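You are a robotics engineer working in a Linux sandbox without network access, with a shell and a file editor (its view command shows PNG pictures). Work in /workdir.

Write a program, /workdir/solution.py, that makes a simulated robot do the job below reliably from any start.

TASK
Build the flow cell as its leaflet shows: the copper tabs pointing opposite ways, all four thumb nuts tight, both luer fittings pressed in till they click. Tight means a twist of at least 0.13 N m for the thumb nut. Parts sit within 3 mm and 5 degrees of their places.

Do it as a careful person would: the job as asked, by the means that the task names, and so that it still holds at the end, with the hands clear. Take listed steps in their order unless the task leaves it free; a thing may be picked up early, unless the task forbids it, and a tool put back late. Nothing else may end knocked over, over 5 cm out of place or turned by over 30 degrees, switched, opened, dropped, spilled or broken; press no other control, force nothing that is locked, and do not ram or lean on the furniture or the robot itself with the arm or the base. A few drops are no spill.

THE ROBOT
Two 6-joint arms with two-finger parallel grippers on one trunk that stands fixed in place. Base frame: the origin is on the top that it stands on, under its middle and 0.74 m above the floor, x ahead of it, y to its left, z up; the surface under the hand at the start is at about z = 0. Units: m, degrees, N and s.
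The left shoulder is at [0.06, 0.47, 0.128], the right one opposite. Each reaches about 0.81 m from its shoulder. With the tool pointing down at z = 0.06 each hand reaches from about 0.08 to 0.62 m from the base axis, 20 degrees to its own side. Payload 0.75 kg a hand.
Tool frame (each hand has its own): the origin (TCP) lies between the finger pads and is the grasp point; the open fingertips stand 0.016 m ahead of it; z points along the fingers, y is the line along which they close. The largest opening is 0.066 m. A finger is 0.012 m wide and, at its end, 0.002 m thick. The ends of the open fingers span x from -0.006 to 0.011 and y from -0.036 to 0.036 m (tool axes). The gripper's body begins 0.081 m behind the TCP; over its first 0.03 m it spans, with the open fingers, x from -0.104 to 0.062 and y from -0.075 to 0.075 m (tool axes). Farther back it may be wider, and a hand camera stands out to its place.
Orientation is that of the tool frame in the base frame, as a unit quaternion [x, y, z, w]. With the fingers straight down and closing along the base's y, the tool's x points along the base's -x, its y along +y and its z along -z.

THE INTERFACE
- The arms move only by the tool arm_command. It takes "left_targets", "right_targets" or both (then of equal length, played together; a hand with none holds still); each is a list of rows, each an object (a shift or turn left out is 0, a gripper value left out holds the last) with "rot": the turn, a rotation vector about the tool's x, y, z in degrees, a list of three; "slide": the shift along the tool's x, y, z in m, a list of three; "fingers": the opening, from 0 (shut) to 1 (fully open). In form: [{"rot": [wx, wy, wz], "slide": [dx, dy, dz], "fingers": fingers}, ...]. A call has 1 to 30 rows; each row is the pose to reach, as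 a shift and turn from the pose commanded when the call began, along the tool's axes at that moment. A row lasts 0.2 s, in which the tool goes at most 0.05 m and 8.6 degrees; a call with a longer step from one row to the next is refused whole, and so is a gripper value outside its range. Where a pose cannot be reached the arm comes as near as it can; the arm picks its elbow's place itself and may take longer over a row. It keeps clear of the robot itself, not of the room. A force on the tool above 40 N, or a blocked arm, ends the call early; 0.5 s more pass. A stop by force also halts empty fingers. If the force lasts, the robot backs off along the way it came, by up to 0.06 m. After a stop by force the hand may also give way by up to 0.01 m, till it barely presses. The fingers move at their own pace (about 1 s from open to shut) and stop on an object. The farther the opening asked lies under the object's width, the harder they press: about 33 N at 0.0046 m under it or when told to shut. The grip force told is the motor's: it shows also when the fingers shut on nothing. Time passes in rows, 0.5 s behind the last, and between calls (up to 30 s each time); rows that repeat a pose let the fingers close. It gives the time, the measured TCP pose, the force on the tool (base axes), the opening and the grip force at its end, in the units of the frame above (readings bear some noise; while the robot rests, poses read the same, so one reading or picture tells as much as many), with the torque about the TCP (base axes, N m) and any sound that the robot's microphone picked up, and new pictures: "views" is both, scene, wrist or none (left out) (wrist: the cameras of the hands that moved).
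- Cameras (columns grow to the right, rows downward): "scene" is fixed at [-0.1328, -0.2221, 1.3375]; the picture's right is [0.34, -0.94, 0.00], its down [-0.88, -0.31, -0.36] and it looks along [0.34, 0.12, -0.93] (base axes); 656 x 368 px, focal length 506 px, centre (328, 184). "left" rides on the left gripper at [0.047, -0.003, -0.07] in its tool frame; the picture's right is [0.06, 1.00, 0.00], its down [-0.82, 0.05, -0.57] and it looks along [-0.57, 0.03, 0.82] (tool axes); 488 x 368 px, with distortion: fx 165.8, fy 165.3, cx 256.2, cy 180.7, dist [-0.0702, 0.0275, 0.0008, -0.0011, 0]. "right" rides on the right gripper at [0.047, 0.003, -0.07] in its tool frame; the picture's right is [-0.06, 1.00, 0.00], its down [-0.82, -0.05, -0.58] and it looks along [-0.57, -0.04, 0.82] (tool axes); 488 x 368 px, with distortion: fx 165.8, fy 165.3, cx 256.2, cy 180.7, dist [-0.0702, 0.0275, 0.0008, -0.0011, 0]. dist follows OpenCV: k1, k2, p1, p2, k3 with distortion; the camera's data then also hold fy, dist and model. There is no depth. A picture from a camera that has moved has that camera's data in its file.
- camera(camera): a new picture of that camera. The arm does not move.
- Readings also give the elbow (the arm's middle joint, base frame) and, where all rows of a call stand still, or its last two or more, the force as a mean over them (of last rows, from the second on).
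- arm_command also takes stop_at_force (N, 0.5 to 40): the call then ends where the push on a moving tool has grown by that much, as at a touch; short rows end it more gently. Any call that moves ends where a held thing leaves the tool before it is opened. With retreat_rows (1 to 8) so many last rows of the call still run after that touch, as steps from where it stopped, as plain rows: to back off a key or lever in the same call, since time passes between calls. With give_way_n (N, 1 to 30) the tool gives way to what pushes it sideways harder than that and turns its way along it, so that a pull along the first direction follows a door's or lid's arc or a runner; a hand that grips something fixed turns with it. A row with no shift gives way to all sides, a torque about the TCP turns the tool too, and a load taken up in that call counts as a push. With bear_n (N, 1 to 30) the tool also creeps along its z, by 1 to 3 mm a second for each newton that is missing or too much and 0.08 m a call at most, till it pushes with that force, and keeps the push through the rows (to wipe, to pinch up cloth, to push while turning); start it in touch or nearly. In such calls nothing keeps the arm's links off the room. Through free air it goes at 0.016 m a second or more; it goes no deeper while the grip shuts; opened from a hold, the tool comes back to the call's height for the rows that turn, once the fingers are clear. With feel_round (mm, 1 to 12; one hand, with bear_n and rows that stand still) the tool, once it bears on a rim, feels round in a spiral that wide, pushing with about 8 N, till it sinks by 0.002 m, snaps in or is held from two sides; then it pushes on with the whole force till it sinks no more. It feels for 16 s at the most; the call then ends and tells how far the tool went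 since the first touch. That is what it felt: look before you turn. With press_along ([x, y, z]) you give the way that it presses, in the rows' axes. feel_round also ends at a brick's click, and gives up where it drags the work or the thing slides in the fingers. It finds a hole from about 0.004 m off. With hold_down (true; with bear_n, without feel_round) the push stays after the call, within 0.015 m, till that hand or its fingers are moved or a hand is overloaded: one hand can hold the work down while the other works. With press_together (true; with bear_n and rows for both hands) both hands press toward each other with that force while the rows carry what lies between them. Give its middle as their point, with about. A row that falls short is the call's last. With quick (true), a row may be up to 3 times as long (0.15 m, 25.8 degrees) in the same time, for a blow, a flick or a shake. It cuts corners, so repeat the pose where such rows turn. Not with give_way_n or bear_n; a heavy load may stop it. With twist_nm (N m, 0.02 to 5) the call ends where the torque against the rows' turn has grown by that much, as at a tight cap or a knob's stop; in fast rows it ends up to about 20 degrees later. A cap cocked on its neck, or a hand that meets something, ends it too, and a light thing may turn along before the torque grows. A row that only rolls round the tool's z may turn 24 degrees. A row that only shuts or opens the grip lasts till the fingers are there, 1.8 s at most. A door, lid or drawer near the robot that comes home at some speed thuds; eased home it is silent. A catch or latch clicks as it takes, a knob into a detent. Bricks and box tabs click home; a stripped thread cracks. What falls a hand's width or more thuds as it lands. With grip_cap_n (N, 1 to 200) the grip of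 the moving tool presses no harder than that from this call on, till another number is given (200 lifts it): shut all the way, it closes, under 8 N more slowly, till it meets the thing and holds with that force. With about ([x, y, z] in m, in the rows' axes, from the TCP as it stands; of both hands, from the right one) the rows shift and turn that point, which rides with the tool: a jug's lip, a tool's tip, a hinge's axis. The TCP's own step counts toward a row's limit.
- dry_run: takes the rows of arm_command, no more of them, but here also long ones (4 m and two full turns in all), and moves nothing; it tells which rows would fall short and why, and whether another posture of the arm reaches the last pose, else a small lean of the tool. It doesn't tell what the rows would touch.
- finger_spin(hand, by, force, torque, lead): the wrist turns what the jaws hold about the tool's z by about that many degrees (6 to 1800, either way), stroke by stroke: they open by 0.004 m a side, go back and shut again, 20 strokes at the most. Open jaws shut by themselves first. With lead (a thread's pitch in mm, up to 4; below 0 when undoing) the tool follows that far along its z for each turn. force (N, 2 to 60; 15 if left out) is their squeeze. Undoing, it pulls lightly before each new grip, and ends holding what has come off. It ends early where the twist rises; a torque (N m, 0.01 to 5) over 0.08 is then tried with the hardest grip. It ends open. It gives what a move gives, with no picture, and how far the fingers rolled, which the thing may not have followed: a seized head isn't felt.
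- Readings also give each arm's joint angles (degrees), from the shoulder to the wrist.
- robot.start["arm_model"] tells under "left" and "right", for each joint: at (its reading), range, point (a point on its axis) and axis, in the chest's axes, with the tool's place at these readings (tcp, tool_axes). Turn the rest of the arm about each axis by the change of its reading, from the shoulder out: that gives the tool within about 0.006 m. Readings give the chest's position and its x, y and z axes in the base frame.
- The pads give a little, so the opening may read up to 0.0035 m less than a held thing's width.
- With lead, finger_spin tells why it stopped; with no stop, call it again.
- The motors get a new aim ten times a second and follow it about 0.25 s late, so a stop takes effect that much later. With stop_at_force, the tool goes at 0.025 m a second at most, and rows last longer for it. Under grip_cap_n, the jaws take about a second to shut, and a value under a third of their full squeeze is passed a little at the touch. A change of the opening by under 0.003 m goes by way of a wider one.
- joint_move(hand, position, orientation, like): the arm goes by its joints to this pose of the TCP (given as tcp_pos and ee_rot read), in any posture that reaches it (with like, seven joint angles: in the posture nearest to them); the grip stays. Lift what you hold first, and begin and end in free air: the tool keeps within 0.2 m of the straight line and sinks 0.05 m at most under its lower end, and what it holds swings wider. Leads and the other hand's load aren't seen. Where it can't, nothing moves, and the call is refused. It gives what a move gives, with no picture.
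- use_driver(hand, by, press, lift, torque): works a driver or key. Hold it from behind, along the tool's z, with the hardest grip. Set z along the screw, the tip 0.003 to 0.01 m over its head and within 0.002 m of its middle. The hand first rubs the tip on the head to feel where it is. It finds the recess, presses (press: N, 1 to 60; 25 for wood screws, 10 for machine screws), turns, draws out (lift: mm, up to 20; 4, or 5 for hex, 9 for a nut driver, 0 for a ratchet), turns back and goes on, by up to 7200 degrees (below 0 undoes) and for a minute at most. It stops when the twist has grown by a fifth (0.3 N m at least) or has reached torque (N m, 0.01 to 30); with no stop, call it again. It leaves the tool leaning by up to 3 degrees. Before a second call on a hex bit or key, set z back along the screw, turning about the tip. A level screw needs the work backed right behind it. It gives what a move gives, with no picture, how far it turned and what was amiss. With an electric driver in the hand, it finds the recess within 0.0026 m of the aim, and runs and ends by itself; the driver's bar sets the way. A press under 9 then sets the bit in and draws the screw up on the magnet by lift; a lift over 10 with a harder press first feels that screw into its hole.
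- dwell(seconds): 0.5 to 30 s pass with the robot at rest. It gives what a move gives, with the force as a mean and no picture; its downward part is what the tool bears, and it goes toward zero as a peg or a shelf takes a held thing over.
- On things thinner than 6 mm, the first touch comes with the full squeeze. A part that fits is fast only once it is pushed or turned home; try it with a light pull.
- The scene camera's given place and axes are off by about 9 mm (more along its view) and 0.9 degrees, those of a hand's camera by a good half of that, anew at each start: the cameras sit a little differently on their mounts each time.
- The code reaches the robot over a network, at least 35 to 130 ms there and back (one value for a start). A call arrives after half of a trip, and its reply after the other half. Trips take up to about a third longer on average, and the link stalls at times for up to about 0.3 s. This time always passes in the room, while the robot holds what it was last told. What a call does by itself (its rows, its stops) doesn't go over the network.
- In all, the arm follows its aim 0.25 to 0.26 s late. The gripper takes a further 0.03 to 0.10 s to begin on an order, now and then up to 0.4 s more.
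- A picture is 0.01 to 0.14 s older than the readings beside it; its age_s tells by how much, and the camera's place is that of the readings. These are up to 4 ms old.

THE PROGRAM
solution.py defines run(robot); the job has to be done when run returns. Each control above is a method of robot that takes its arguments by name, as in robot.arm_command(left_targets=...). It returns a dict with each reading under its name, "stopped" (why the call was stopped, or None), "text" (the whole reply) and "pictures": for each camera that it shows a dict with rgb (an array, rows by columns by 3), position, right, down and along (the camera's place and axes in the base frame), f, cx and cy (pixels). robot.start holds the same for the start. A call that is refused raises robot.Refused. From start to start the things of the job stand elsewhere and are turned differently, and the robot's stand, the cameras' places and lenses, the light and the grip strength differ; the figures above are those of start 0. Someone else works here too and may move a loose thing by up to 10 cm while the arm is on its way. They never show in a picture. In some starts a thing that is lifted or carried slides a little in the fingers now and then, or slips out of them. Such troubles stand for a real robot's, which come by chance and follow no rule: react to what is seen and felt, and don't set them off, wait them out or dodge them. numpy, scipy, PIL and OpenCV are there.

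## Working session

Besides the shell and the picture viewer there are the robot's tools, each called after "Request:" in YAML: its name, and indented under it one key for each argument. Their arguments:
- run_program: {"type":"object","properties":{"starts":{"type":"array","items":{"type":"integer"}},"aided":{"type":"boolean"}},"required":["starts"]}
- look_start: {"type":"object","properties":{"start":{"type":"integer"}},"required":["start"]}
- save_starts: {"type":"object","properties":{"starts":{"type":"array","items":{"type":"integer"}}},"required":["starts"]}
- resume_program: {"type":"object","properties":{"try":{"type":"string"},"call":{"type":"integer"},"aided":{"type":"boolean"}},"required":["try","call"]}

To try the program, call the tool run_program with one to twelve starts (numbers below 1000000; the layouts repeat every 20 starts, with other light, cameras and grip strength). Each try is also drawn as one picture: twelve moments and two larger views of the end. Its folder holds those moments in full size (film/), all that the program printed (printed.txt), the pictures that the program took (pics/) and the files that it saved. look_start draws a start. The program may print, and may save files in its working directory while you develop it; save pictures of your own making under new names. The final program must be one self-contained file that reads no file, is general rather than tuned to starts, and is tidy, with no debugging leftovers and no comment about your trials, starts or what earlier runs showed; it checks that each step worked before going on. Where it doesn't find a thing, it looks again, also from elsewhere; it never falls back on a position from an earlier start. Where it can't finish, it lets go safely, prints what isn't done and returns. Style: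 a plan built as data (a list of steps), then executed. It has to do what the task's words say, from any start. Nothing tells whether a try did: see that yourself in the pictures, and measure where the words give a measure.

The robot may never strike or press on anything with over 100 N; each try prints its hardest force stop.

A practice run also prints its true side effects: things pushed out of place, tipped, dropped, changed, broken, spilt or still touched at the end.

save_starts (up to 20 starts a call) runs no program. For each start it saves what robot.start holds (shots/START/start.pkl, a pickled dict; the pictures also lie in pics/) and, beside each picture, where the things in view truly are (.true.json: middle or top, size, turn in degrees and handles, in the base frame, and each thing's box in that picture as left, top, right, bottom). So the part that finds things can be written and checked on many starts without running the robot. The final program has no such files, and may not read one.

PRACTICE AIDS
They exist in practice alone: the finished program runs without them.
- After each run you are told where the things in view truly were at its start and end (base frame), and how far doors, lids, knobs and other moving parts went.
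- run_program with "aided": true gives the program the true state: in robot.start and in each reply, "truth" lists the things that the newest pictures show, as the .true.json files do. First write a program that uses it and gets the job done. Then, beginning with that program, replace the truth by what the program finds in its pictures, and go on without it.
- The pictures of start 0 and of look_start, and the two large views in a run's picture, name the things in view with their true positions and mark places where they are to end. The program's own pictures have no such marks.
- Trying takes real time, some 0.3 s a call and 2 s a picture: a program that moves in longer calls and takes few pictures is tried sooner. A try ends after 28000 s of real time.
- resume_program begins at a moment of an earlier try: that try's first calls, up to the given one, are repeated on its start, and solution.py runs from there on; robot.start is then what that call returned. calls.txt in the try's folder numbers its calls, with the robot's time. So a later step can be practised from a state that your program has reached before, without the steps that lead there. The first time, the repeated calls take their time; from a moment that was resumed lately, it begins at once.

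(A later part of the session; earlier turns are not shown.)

View /workdir/tmp/all0.png

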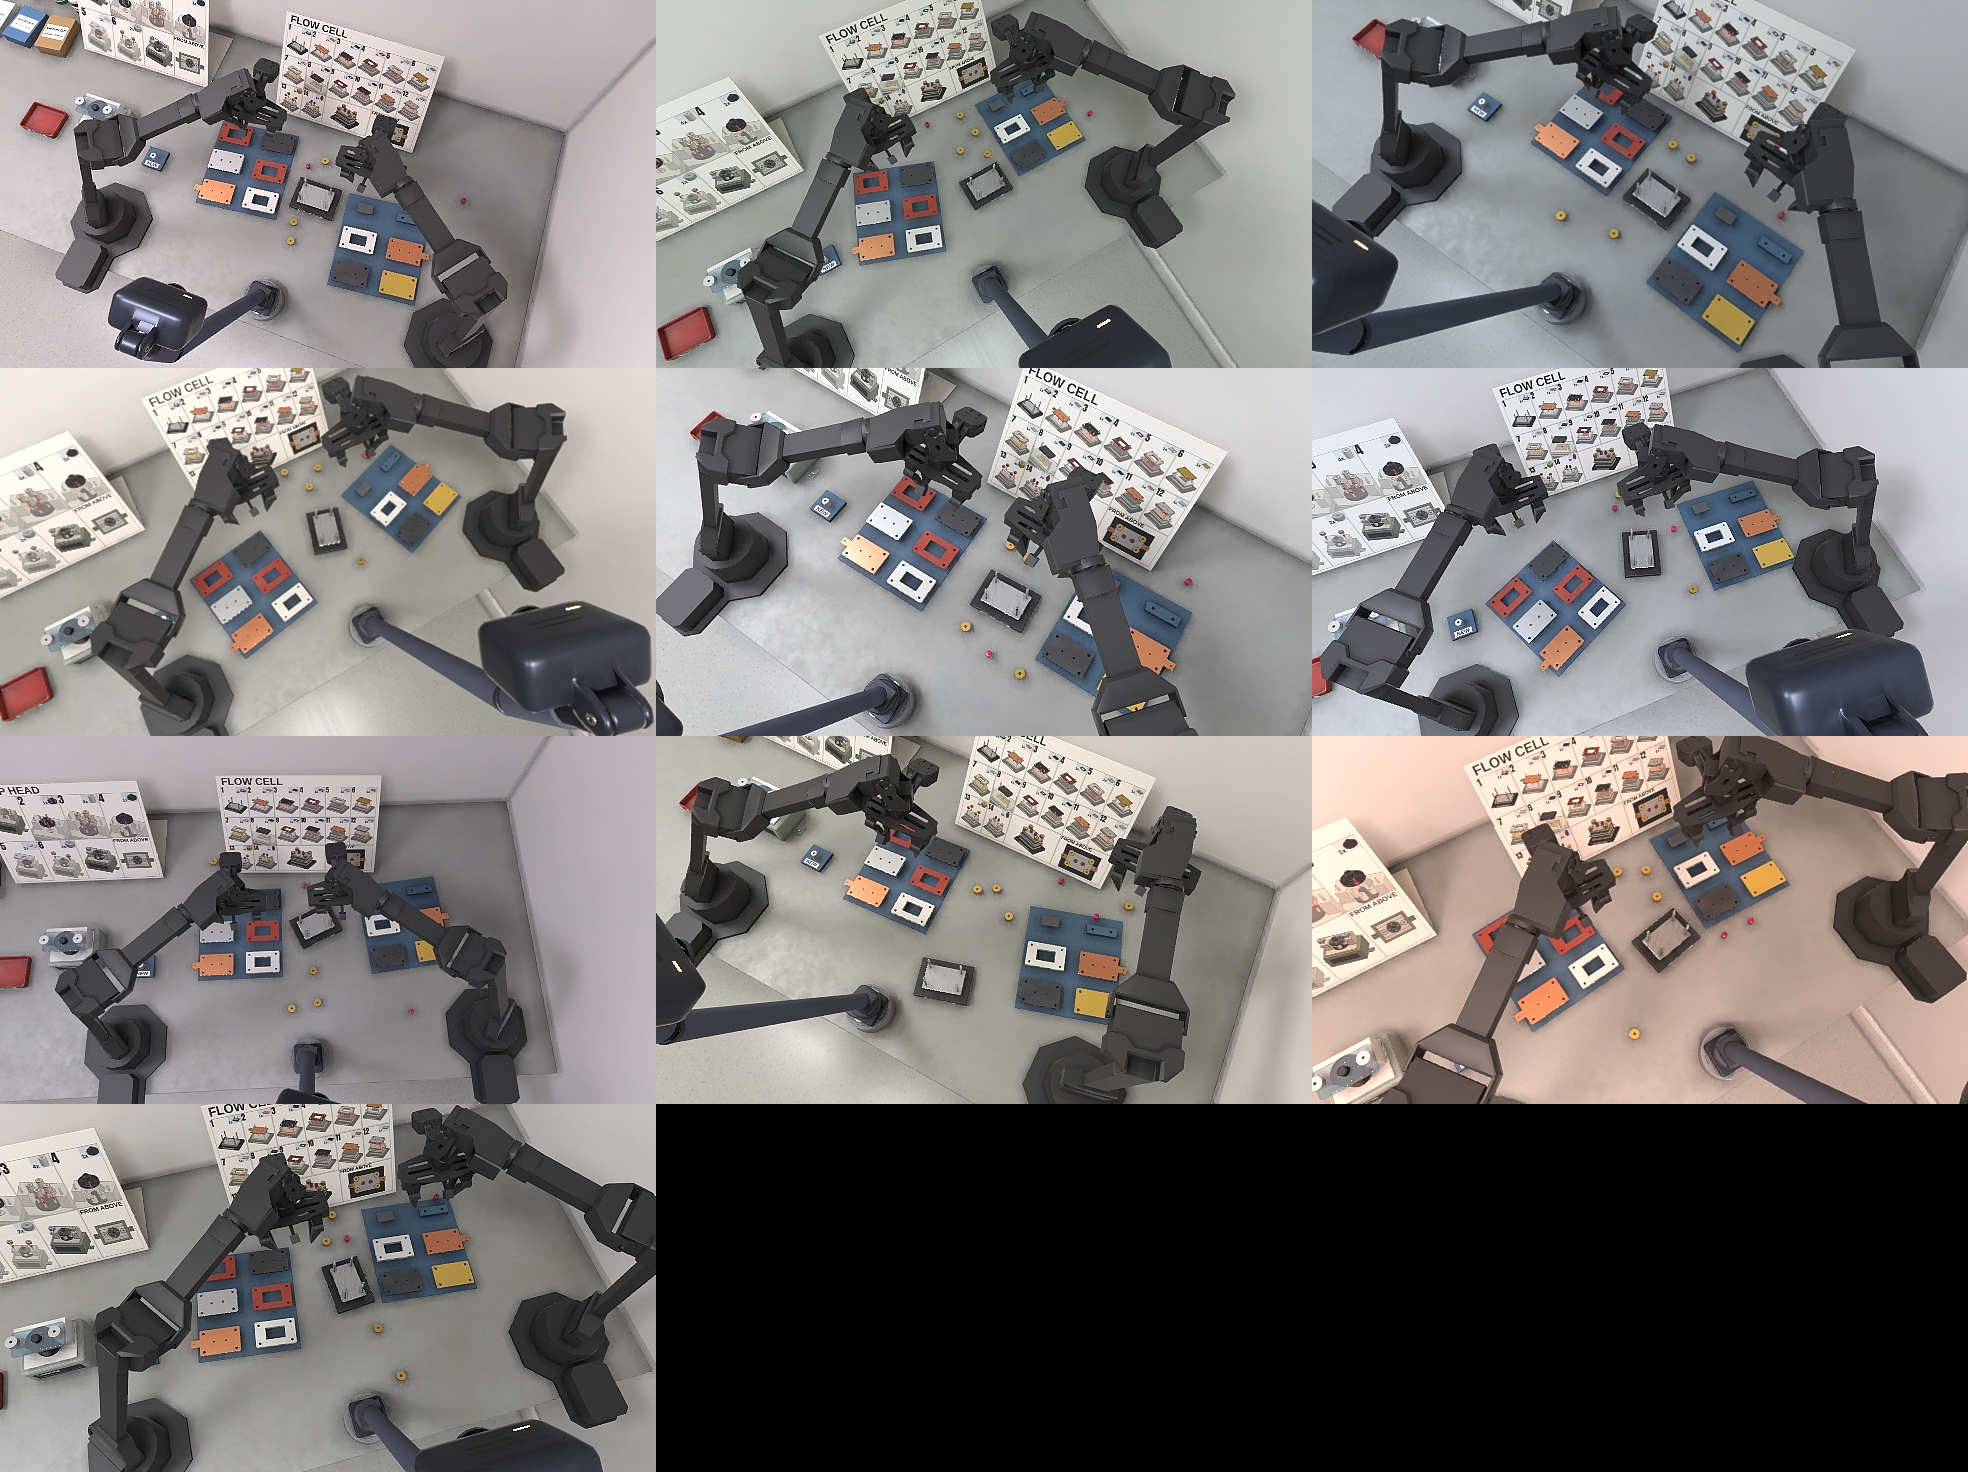

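View /workdir/tmp/s0.png

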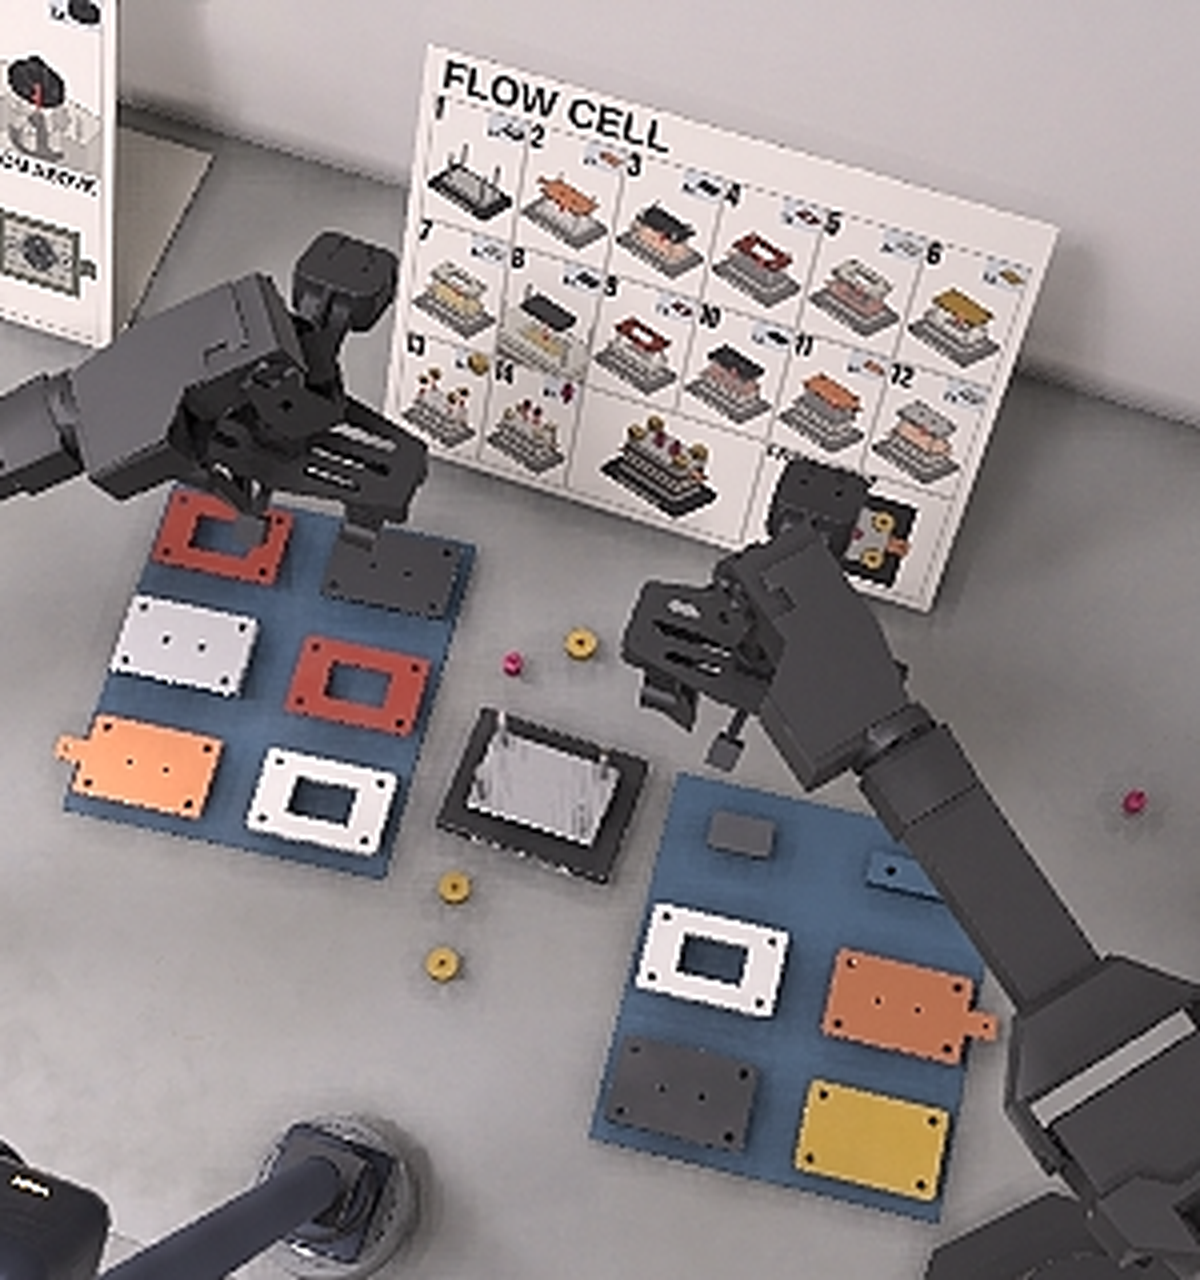

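View /workdir/tmp/all1.png

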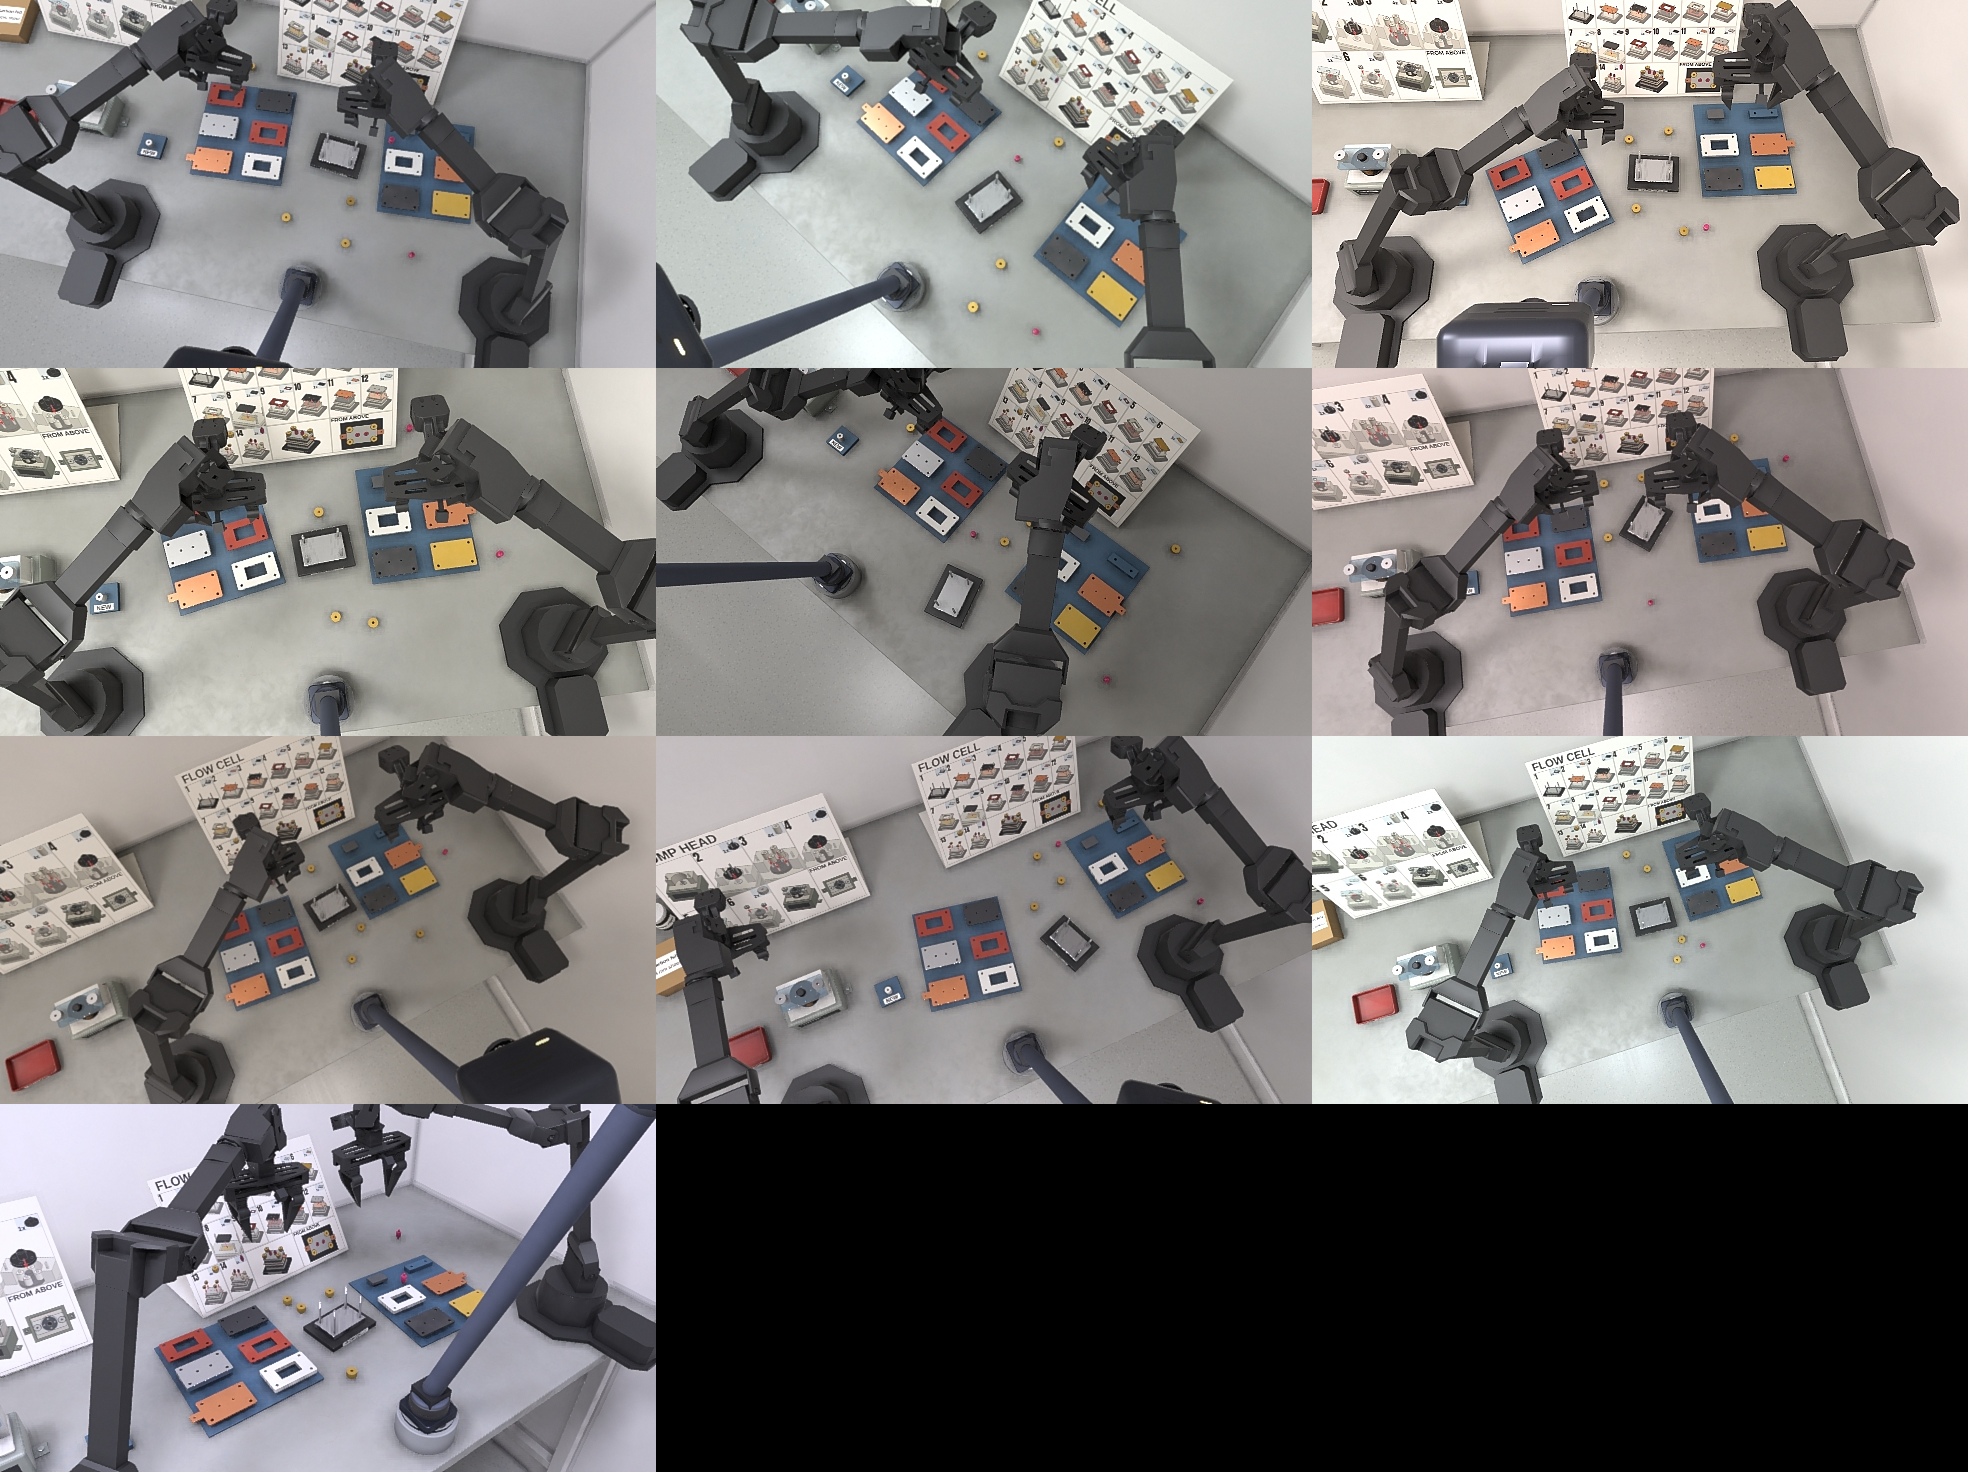

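```bash
cd /workdir; python3 -c "
import numpy,scipy,cv2,PIL;print(numpy.__version__,scipy.__version__,cv2.__version__,PIL.__version__)
import importlib
for m in ['matplotlib','numba','mujoco','torch','sklearn','skimage']:
    try: importlib.import_module(m); print(m,'ok')
    except Exception as e: print(m,'no')
"; which gcc g++ cc; cat shots/7/pics/000_right.true.json; python3 - <<'E'
import json,glob
n=set()
for f in glob.glob('/workdir/shots/*/pics/*.true.json'):
    for t in json.load(open(f))['things']: n.add((t['name'],tuple(t['size'])))
print(n)
E
```

```text
2.3.5 1.16.1 4.12.0 12.3.0
matplotlib no
numba no
mujoco ok
torch no
sklearn no
skimage no
{"time_s": 0.0, "things": [{"name": "cell base", "centre": [0.134, -0.111, 0.041], "size": [0.124, 0.092, 0.082], "yaw": -73.0, "tilt": 0, "foot_top_z": [0.0, 0.082]}, {"name": "copper collector", "centre": [0.244, 0.178, 0.016], "size": [0.11, 0.058, 0.002], "yaw": 94.0, "tilt": 0, "foot_top_z": [0.015, 0.017]}, {"name": "graphite electrode", "centre": [0.21, -0.319, 0.018], "size": [0.09, 0.058, 0.005], "yaw": -73.0, "tilt": 0, "foot_top_z": [0.015, 0.02], "box": [291, -60, 308, -49]}, {"name": "gasket", "centre": [0.342, 0.049, 0.016], "size": [0.09, 0.058, 0.002], "yaw": -86.0, "tilt": 0, "foot_top_z": [0.015, 0.017], "box": [586, -48, 679, 34]}, {"name": "flow frame", "centre": [0.252, 0.043, 0.019], "size": [0.09, 0.058, 0.008], "yaw": -86.0, "tilt": 0, "foot_top_z": [0.015, 0.023]}, {"name": "membrane plate", "centre": [0.247, -0.439, 0.016], "size": [0.09, 0.058, 0.002], "yaw": -73.0, "tilt": 0, "foot_top_z": [0.015, 0.017], "box": [175, -63, 264, 12]}, {"name": "flow frame", "centre": [0.296, -0.293, 0.019], "size": [0.09, 0.058, 0.008], "yaw": -73.0, "tilt": 0, "foot_top_z": [0.015, 0.023], "box": [299, -68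, 386, 47]}, {"name": "gasket", "centre": [0.424, 0.18, 0.016], "size": [0.09, 0.058, 0.002], "yaw": -86.0, "tilt": 0, "foot_top_z": [0.015, 0.017]}, {"name": "graphite electrode", "centre": [0.432, 0.055, 0.018], "size": [0.09, 0.058, 0.005], "yaw": -86.0, "tilt": 0, "foot_top_z": [0.015, 0.02], "box": [501, 49, 640, 117]}, {"name": "copper collector", "centre": [0.336, -0.421, 0.016], "size": [0.11, 0.058, 0.002], "yaw": -73.0, "tilt": 0, "foot_top_z": [0.015, 0.017], "box": [211, 9, 285, 81]}, {"name": "end plate", "centre": [0.334, 0.174, 0.02], "size": [0.09, 0.058, 0.01], "yaw": -86.0, "tilt": 0, "foot_top_z": [0.015, 0.025]}, {"name": "carbon felt block", "centre": [0.382, -0.266, 0.019], "size": [0.043, 0.027, 0.007], "yaw": -73.0, "tilt": 0, "foot_top_z": [0.015, 0.022], "box": [328, 63, 360, 92]}, {"name": "thumb nut", "centre": [0.402, -0.109, 0.008], "size": [0.021, 0.021, 0.016], "yaw": 9.0, "tilt": 0, "foot_top_z": [0.0, 0.016], "box": [427, 76, 449, 92]}, {"name": "thumb nut", "centre": [0.513, -0.419, 0.008], "size": [0.021, 0.021, 0.016], "yaw": -60.0, "tilt": 0, "foot_top_z": [0.0, 0.016], "box": [251, 149, 260, 160]}, {"name": "thumb nut", "centre": [0.348, -0.17, 0.008], "size": [0.021, 0.021, 0.016], "yaw": 140.0, "tilt": 0, "foot_top_z": [0.0, 0.016], "box": [403, 35, 426, 55]}, {"name": "thumb nut", "centre": [0.377, -0.068, 0.008], "size": [0.021, 0.021, 0.016], "yaw": -80.0, "tilt": 0, "foot_top_z": [0.0, 0.016], "box": [467, 47, 502, 70]}]}{('flow frame', (0.09, 0.058, 0.008)), ('carbon felt block', (0.043, 0.027, 0.007)), ('gasket', (0.09, 0.058, 0.002)), ('copper collector', (0.11, 0.058, 0.002)), ('cell base', (0.124, 0.092, 0.082)), ('graphite electrode', (0.09, 0.058, 0.005)), ('end plate', (0.09, 0.058, 0.01)), ('thumb nut', (0.021, 0.021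, 0.016)), ('membrane plate', (0.09, 0.058, 0.002))}which: no gcc in (/usr/local/sbin:/usr/local/bin:/usr/sbin:/usr/bin:/sbin:/bin)
which: no g++ in (/usr/local/sbin:/usr/local/bin:/usr/sbin:/usr/bin:/sbin:/bin)
which: no cc in (/usr/local/sbin:/usr/local/bin:/usr/sbin:/usr/bin:/sbin:/bin)
```

```bash
mkdir -p /workdir/dev; cd /workdir; cat > dev/xlib.py <<'E'
import numpy as np, pickle, time, cv2
from scipy.spatial.transform import Rotation as Rot
np.set_printoptions(precision=4, suppress=True, linewidth=160)
DOWN=np.diag([-1.,1,-1])
def down(yaw,tilt=0):
    return Rot.from_euler('z',yaw,degrees=True).as_matrix()@DOWN@Rot.from_euler('y',tilt,degrees=True).as_matrix()
class X:
    def __init__(s,robot):
        s.r=robot; s.last=robot.start; s.log=[]; s.n=0
        s.cmd={}
        for h in('left','right'):
            s.cmd[h]=s.pose(h)
    def pose(s,h):
        return np.array(s.last[h+'_tcp_pos']),Rot.from_quat(s.last[h+'_ee_rot']).as_matrix()
    def rec(s,tag,r):
        s.last={**s.last,**r}; s.log.append((tag,r))
    def move(s,h,p,R,f=None,step=0.04,hold=0,tag='',**kw):
        p=np.array(p,float)
        p0,R0=s.cmd[h]
        d=R0.T@(p-p0); w=Rot.from_matrix(R0.T@R).as_rotvec(degrees=True)
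        n=int(max(1,np.ceil(np.linalg.norm(d)/step),np.ceil(np.linalg.norm(w)/8)))
        rows=[{'rot':list(map(float,w*(i+1)/n)),'slide':list(map(float,d*(i+1)/n))} for i in range(n)]
        rows+= [dict(rows[-1]) for _ in range(hold)]
        if f is not None:
            for r in rows: r['fingers']=f
        r=s.r.arm_command(**{h+'_targets':rows},**kw)
        s.rec(tag,r); s.cmd[h]=(p,R)
        q,Q=s.pose(h)
        print(tag,h,'cmd',p,'err',(q-p)*1000,Rot.from_matrix(Q@R.T).as_rotvec(degrees=True).round(2),'F',r[h+'_wrist_force'],'w',r[h+'_grip_width'],r[h+'_grip_force'],r['stopped'],'t',r['clock'])
        return r
    def save(s):
        pickle.dump(s.log,open('log.pkl','wb'))
E
cat dev/xlib.py > solution.py; cat >> solution.py <<'E'
def run(robot):
    x=X(robot)
    print([k for k in dir(robot) if not k.startswith('_')])
    R=down(90)
    r=x.move('right',[0.305,-0.03,0.20],R,views='wrist',tag='base20'); print(r['text']); print(r.keys())
    x.move('right',[0.305,-0.03,0.14],R,views='wrist',tag='base14')
    x.move('right',[0.305,-0.03,0.11],R,views='wrist',tag='base11')
    x.move('right',[0.305,-0.03,0.11],R,f=0.5,hold=5,views='wrist',tag='half')
    x.move('right',[0.305,-0.03,0.11],R,f=0.0,hold=5,views='wrist',tag='shut')
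    x.move('right',[0.305,-0.08,0.11],down(90,-30),f=1,hold=5,views='wrist',tag='oblique')
    x.move('right',[0.305,-0.12,0.06],down(90,-45),views='wrist',tag='oblique2')
    x.move('right',[0.305,-0.17,0.12],R,tag='up')
    x.move('right',[0.319,-0.167,0.06],down(96),views='wrist',tag='felt')
    x.move('right',[0.23,-0.177,0.06],down(96),views='wrist',tag='frame')
    x.move('right',[0.14,-0.186,0.06],down(96),views='wrist',tag='graphite')
    x.move('right',[0.244,-0.311,0.06],down(96),views='wrist',tag='copper')
    x.move('right',[0.33,-0.29,0.06],down(96),views='wrist',tag='holder')
    x.move('right',[0.409,-0.242,0.06],down(30),views='wrist',tag='nut')
    x.move('right',[0.409,-0.242,0.035],down(30),views='wrist',tag='nut2')
    x.move('right',[0.40,-0.2,0.15],down(0),tag='up')
    x.move('right',[0.40,-0.12,0.20],down(0,-35),views='wrist',tag='leaf')
    x.move('right',[0.40,0.0,0.20],down(0,-35),views='wrist',tag='leaf')
    x.save()
E
```

```text
(no output)
```

Request:
run_program:
  starts: [0]
  aided: true

```text
start 0: the program ran to its end; ended at 27 s after 18 calls; force stops 0; side effects: none; picture: runs/003_start0/film.png
truly, at the start (base frame, m): cell base middle [0.305, -0.03, 0.041], turned -90.0 degrees; copper collector middle [0.229, 0.242, 0.016], turned 97.0 degrees; graphite electrode middle [0.14, -0.186, 0.018], turned -84.0 degrees; gasket middle [0.335, 0.119, 0.016], turned -83.0 degrees; flow frame middle [0.245, 0.108, 0.019], turned -83.0 degrees; membrane plate middle [0.153, -0.31, 0.016], turned -84.0 degrees; flow frame middle [0.23, -0.177, 0.019], turned -84.0 degrees; gasket middle [0.409, 0.254, 0.016], turned -83.0 degrees; graphite electrode middle [0.424, 0.13, 0.018], turned -83.0 degrees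; copper collector middle [0.244, -0.311, 0.016], turned -84.0 degrees; end plate middle [0.32, 0.243, 0.02], turned -83.0 degrees; carbon felt block middle [0.319, -0.167, 0.019], turned -84.0 degrees; thumb nut middle [0.418, -0.017, 0.008], turned -139.0 degrees; thumb nut middle [0.168, -0.009, 0.008], turned -121.0 degrees; thumb nut middle [0.409, -0.242, 0.008], turned 90.0 degrees; thumb nut middle [0.221, 0.003, 0.008], turned 112.0 degrees
truly, at the end (base frame, m): cell base middle [0.305, -0.03, 0.041], turned -90.0 degrees; copper collector middle [0.229, 0.242, 0.016], turned 97.0 degrees; graphite electrode middle [0.14, -0.186, 0.018], turned -84.0 degrees; gasket middle [0.335, 0.119, 0.016], turned -83.0 degrees; flow frame middle [0.245, 0.108, 0.019], turned -83.0 degrees; membrane plate middle [0.153, -0.31, 0.016], turned -84.0 degrees; flow frame middle [0.23, -0.177, 0.019], turned -84.0 degrees; gasket middle [0.409, 0.254, 0.016], turned -83.0 degrees; graphite electrode middle [0.424, 0.13, 0.018], turned -83.0 degrees; copper collector middle [0.244, -0.311, 0.016], turned -84.0 degrees; end plate middle [0.32, 0.243, 0.02], turned -83.0 degrees; carbon felt block middle [0.319, -0.167, 0.019], turned -84.0 degrees; thumb nut middle [0.418, -0.017, 0.008], turned -139.0 degrees; thumb nut middle [0.168, -0.009, 0.008], turned -121.0 degrees; thumb nut middle [0.409, -0.242, 0.008], turned 90.0 degrees; thumb nut middle [0.221, 0.003, 0.008], turned 112.0 degrees
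 0.0, 1.0]]
dict_keys(['stopped', 'text', 'clock', 'left_tcp_pos', 'left_ee_rot', 'left_wrist_force', 'left_torque', 'left_grip_width', 'left_grip_force', 'left_joint angles', 'left_elbow', 'right_tcp_pos', 'right_ee_rot', 'right_wrist_force', 'right_torque', 'right_grip_width', 'right_grip_force', 'right_joint angles', 'right_elbow', "right joints allow a turn about the tool's z of", 'chest position', 'chest axes', 'truth', 'pictures'])
base14 right cmd [ 0.305 -0.03   0.14 ] err [1.4 2.1 5.5] [ 0.32 -0.49 -0.16] F [-0.7, 0.7, 2.8] w 0.0658 0.0 None t 4.0
base11 right cmd [ 0.305 -0.03   0.11 ] err [1.2 1.6 6.6] [ 0.32 -0.49 -0.16] F [0.8, 0.9, 2.4] w 0.0658 0.0 None t 4.7
half right cmd [ 0.305 -0.03   0.11 ] err [1.4 2.1 4.8] [ 0.32 -0.49 -0.16] F [0.6, 0.5, 2.4] w 0.0331 0.0 None t 6.9
shut right cmd [ 0.305 -0.03   0.11 ] err [1.1 1.7 4.3] [ 0.24 -0.41 -0.16] F [-0.3, -0.9, 1.0] w 0.0 25.4 None t 9.1
oblique right cmd [ 0.305 -0.08   0.11 ] err [-0.5  2.2 -3.3] [-0.49  0.36  0.52] F [3.3, 5.5, -0.8] w 0.0658 0.0 None t 11.4
oblique2 right cmd [ 0.305 -0.12   0.06 ] err [-0.2  3.2  4.3] [ 0.15 -0.75  0.74] F [1.5, 1.2, 1.8] w 0.0658 0.0 None t 12.4
up right cmd [ 0.305 -0.17   0.12 ] err [-0.7 -1.4  0.1] [0.49 0.16 0.08] F [-3.3, -4.3, -1.2] w 0.0658 0.0 None t 14.2
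felt right cmd [ 0.319 -0.167  0.06 ] err [1.1 2.9 6.3] [ 0.43 -0.38 -0.32] F [0.2, 0.7, 2.7] w 0.0658 0.0 None t 15.1
frame right cmd [ 0.23  -0.177  0.06 ] err [ 3.3  0.5 -0.5] [-0.25  0.07  0.16] F [2.8, 4.8, 0.1] w 0.0658 0.0 None t 16.3
graphite right cmd [ 0.14  -0.186  0.06 ] err [ 3.3  0.8 -0.1] [-0.14 -0.33  0.16] F [3.2, 5.5, -0.1] w 0.0658 0.1 None t 17.4
copper right cmd [ 0.244 -0.311  0.06 ] err [-1.   4.4  1.3] [ 0.34 -0.31  0.16] F [4.4, 4.1, -0.3] w 0.0658 0.0 None t 19.0
holder right cmd [ 0.33 -0.29  0.06] err [-5.5  1.   1.5] [0.32 0.02 0.16] F [-4.8, -2.2, -0.4] w 0.0658 0.0 None t 20.2
nut right cmd [ 0.409 -0.242  0.06 ] err [-4.4  1.2  0.5] [0.27 0.31 0.74] F [-5.3, -2.8, -0.4] w 0.0658 0.1 None t 22.6
nut2 right cmd [ 0.409 -0.242  0.035] err [0.6 4.2 6.8] [ 0.7  -0.41  0.49] F [0.4, 1.0, 2.1] w 0.0658 0.1 None t 23.3
up right cmd [ 0.4  -0.2   0.15] err [-2.  -0.8 -9.7] [-0.46  1.03  0.46] F [0.4, -0.1, -3.8] w 0.0658 0.0 None t 24.7
leaf right cmd [ 0.4  -0.12  0.2 ] err [-1.1  2.4 -5. ] [-0.62  0.81  0.05] F [1.3, 2.8, 0.5] w 0.0658 0.1 None t 26.2
leaf right cmd [0.4 0.  0.2] err [-2.4 -0.6 -1.4] [-0.51 -0.02  0.08] F [-5.1, -9.4, -2.3] w 0.0658 0.2 None t 27.4
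```

```bash
cd /workdir; ls runs/003_start0 runs/003_start0/pics | head -70 | tr '\n' ' '; head -c 2500 runs/003_start0/printed.txt; cat > dev/mont.py <<'E'
import sys,glob
from PIL import Image,ImageDraw
def mont(files,out,cols=3,scale=1.3,crop=None):
    ims=[Image.open(f).convert('RGB') for f in files]
    if crop: ims=[i.crop(crop) for i in ims]
    w=int(max(i.size[0] for i in ims)*scale);h=int(max(i.size[1] for i in ims)*scale)
    M=Image.new('RGB',(w*cols,h*((len(ims)+cols-1)//cols)))
    for k,(i,f) in enumerate(zip(ims,files)):
        i=i.resize((int(i.size[0]*scale),int(i.size[1]*scale)),Image.BICUBIC)
        ImageDraw.Draw(i).text((3,3),f.split('/')[-1],fill=(0,255,0))
        M.paste(i,((k%cols)*w,(k//cols)*h))
    M.save(out)
if __name__=='__main__':
    mont(sys.argv[4:],sys.argv[1],int(sys.argv[2]),float(sys.argv[3]))
E
f=($(ls runs/003_start0/pics/*right.png)); python3 dev/mont.py tmp/a.png 3 1.3 ${f[@]:0:9};  python3 dev/mont.py tmp/b.png 3 1.3 ${f[@]:9:9}
```

```text
runs/003_start0: calls.txt film film.png log.pkl pics printed.txt solution.py  runs/003_start0/pics: 000_left.json 000_left.png 000_right.json 000_right.png 000_scene.json 000_scene.png 001_right.json 001_right.png 002_right.json 002_right.png 003_right.json 003_right.png 004_right.json 004_right.png 006_right.json 006_right.png 007_right.json 007_right.png 008_right.json 008_right.png 011_right.json 011_right.png 012_right.json 012_right.png 013_right.json 013_right.png 015_right.json 015_right.png 016_right.json 016_right.png 017_right.json 017_right.png 019_right.json 019_right.png 021_right.json 021_right.png 022_right.json 022_right.png ['Refused', 'start']
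base20 right cmd [ 0.305 -0.03   0.2  ] err [ 24.9 -17.9   4.9] [-0.32 -0.65 -4.62] F [-1.4, -19.2, -2.1] w 0.0658 0.1 None t 3.0
clock: 3.0
left_tcp_pos: [0.3342, 0.1287, 0.2742]
left_ee_rot: [0.001, 1.0, 0.015, -0.009]
left_wrist_force: [1.5, 4.4, 4.0]
left_torque: [-0.62, -0.31, -0.38]
left_grip_width: 0.0643
left_grip_force: 0.0
left_joint angles: [51.3, 19.5, 0.0, 54.4, -0.3, 108.0, 51.1]
left_elbow: [0.16, 0.3461, 0.3897]
right_tcp_pos: [0.3299, -0.0479, 0.2049]
right_ee_rot: [-0.678, 0.735, -0.006, 0.002]
right_wrist_force: [-1.4, -19.2, -2.1]
right_torque: [1.62, 0.56, -0.48]
right_grip_width: 0.0658
right_grip_force: 0.1
right_joint angles: [57.7, 30.8, 0.0, 49.7, -0.7, 99.5, -27.8]
right_elbow: [0.1709, -0.2969, 0.3543]
right joints allow a turn about the tool's z of: [200.0, -140.0]
chest position: [0.0001, -0.0, 0.1281]
chest axes: [[1.0, 0.0, 0.0], [0.0, 1.0, 0.0], [0.0, 0.0, 1.0]]
dict_keys(['stopped', 'text', 'clock', 'left_tcp_pos', 'left_ee_rot', 'left_wrist_force', 'left_torque', 'left_grip_width', 'left_grip_force', 'left_joint angles', 'left_elbow', 'right_tcp_pos', 'right_ee_rot', 'right_wrist_force', 'right_torque', 'right_grip_width', 'right_grip_force', 'right_joint angles', 'right_elbow', "right joints allow a turn about the tool's z of", 'chest position', 'chest axes', 'truth', 'pictures'])
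base14 right cmd [ 0.305 -0.03   0.14 ] err [1.4 2.1 5.5] [ 0.32 -0.49 -0.16] F [-0.7, 0.7, 2.8] w 0.0658 0.0 None t 4.0
base11 right cmd [ 0.305 -0.03   0.11 ] err [1.2 1.6 6.6] [ 0.32 -0.49 -0.16] F [0.8, 0.9, 2.4] w 0.0658 0.0 None t 4.7
half right cmd [ 0.305 -0.03   0.11 ] err [1.4 2.1 4.8] [ 0.32 -0.49 -0.16] F [0.6, 0.5, 2.4] w 0.0331 0.0 None t 6.9
shut right cmd [ 0.305 -0.03   0.11 ] err [1.1 1.7 4.3] [ 0.24 -0.41 -0.16] F [-0.3, -0.9, 1.0] w 0.0 25.4 None t 9.1
oblique right cmd [ 0.305 -0.08   0.11 ] err [-0.5  2.2 -3.3] [-0.49  0.36  0.52] F [3.3, 5.5, -0.8] w 0.0658 0.0 None t 11.4
oblique2 right cmd [ 0.305 -0.12   0.06 ] err [-0.2  3.2  4.3] [ 0.15 -0.75  0.74] F [1.5, 1.2, 1.8] w 0.0658 0.0 None t 12.4
up right cmd [ 0.305 -0.17   0.12 ] err [-0.7 -1.4  0.1] [0.49 0.16 0.08] F [-3.3, -4.3, -1.2] w 0.0658 0.0 None t 14.2
felt right cmd [ 0.319 -0.167  0.06 ] err [1.1 2.9 6.3] [ 0.43 -0.38 -0.32] F [0.2, 0.7, 2.7] w 0.0658 0.0 None t 15.1
frame right cmd [ 0.23  -0.177  0.06 ] err [ 3.3  0.5 -0.5] [-0.25  0.07  0.16] F [2.8, 4.8, 0.1] w 0.0658 0.0 None t 16.3
graphite right cmd [ 0.14  -0.186  0.06 ] err [ 3.
```

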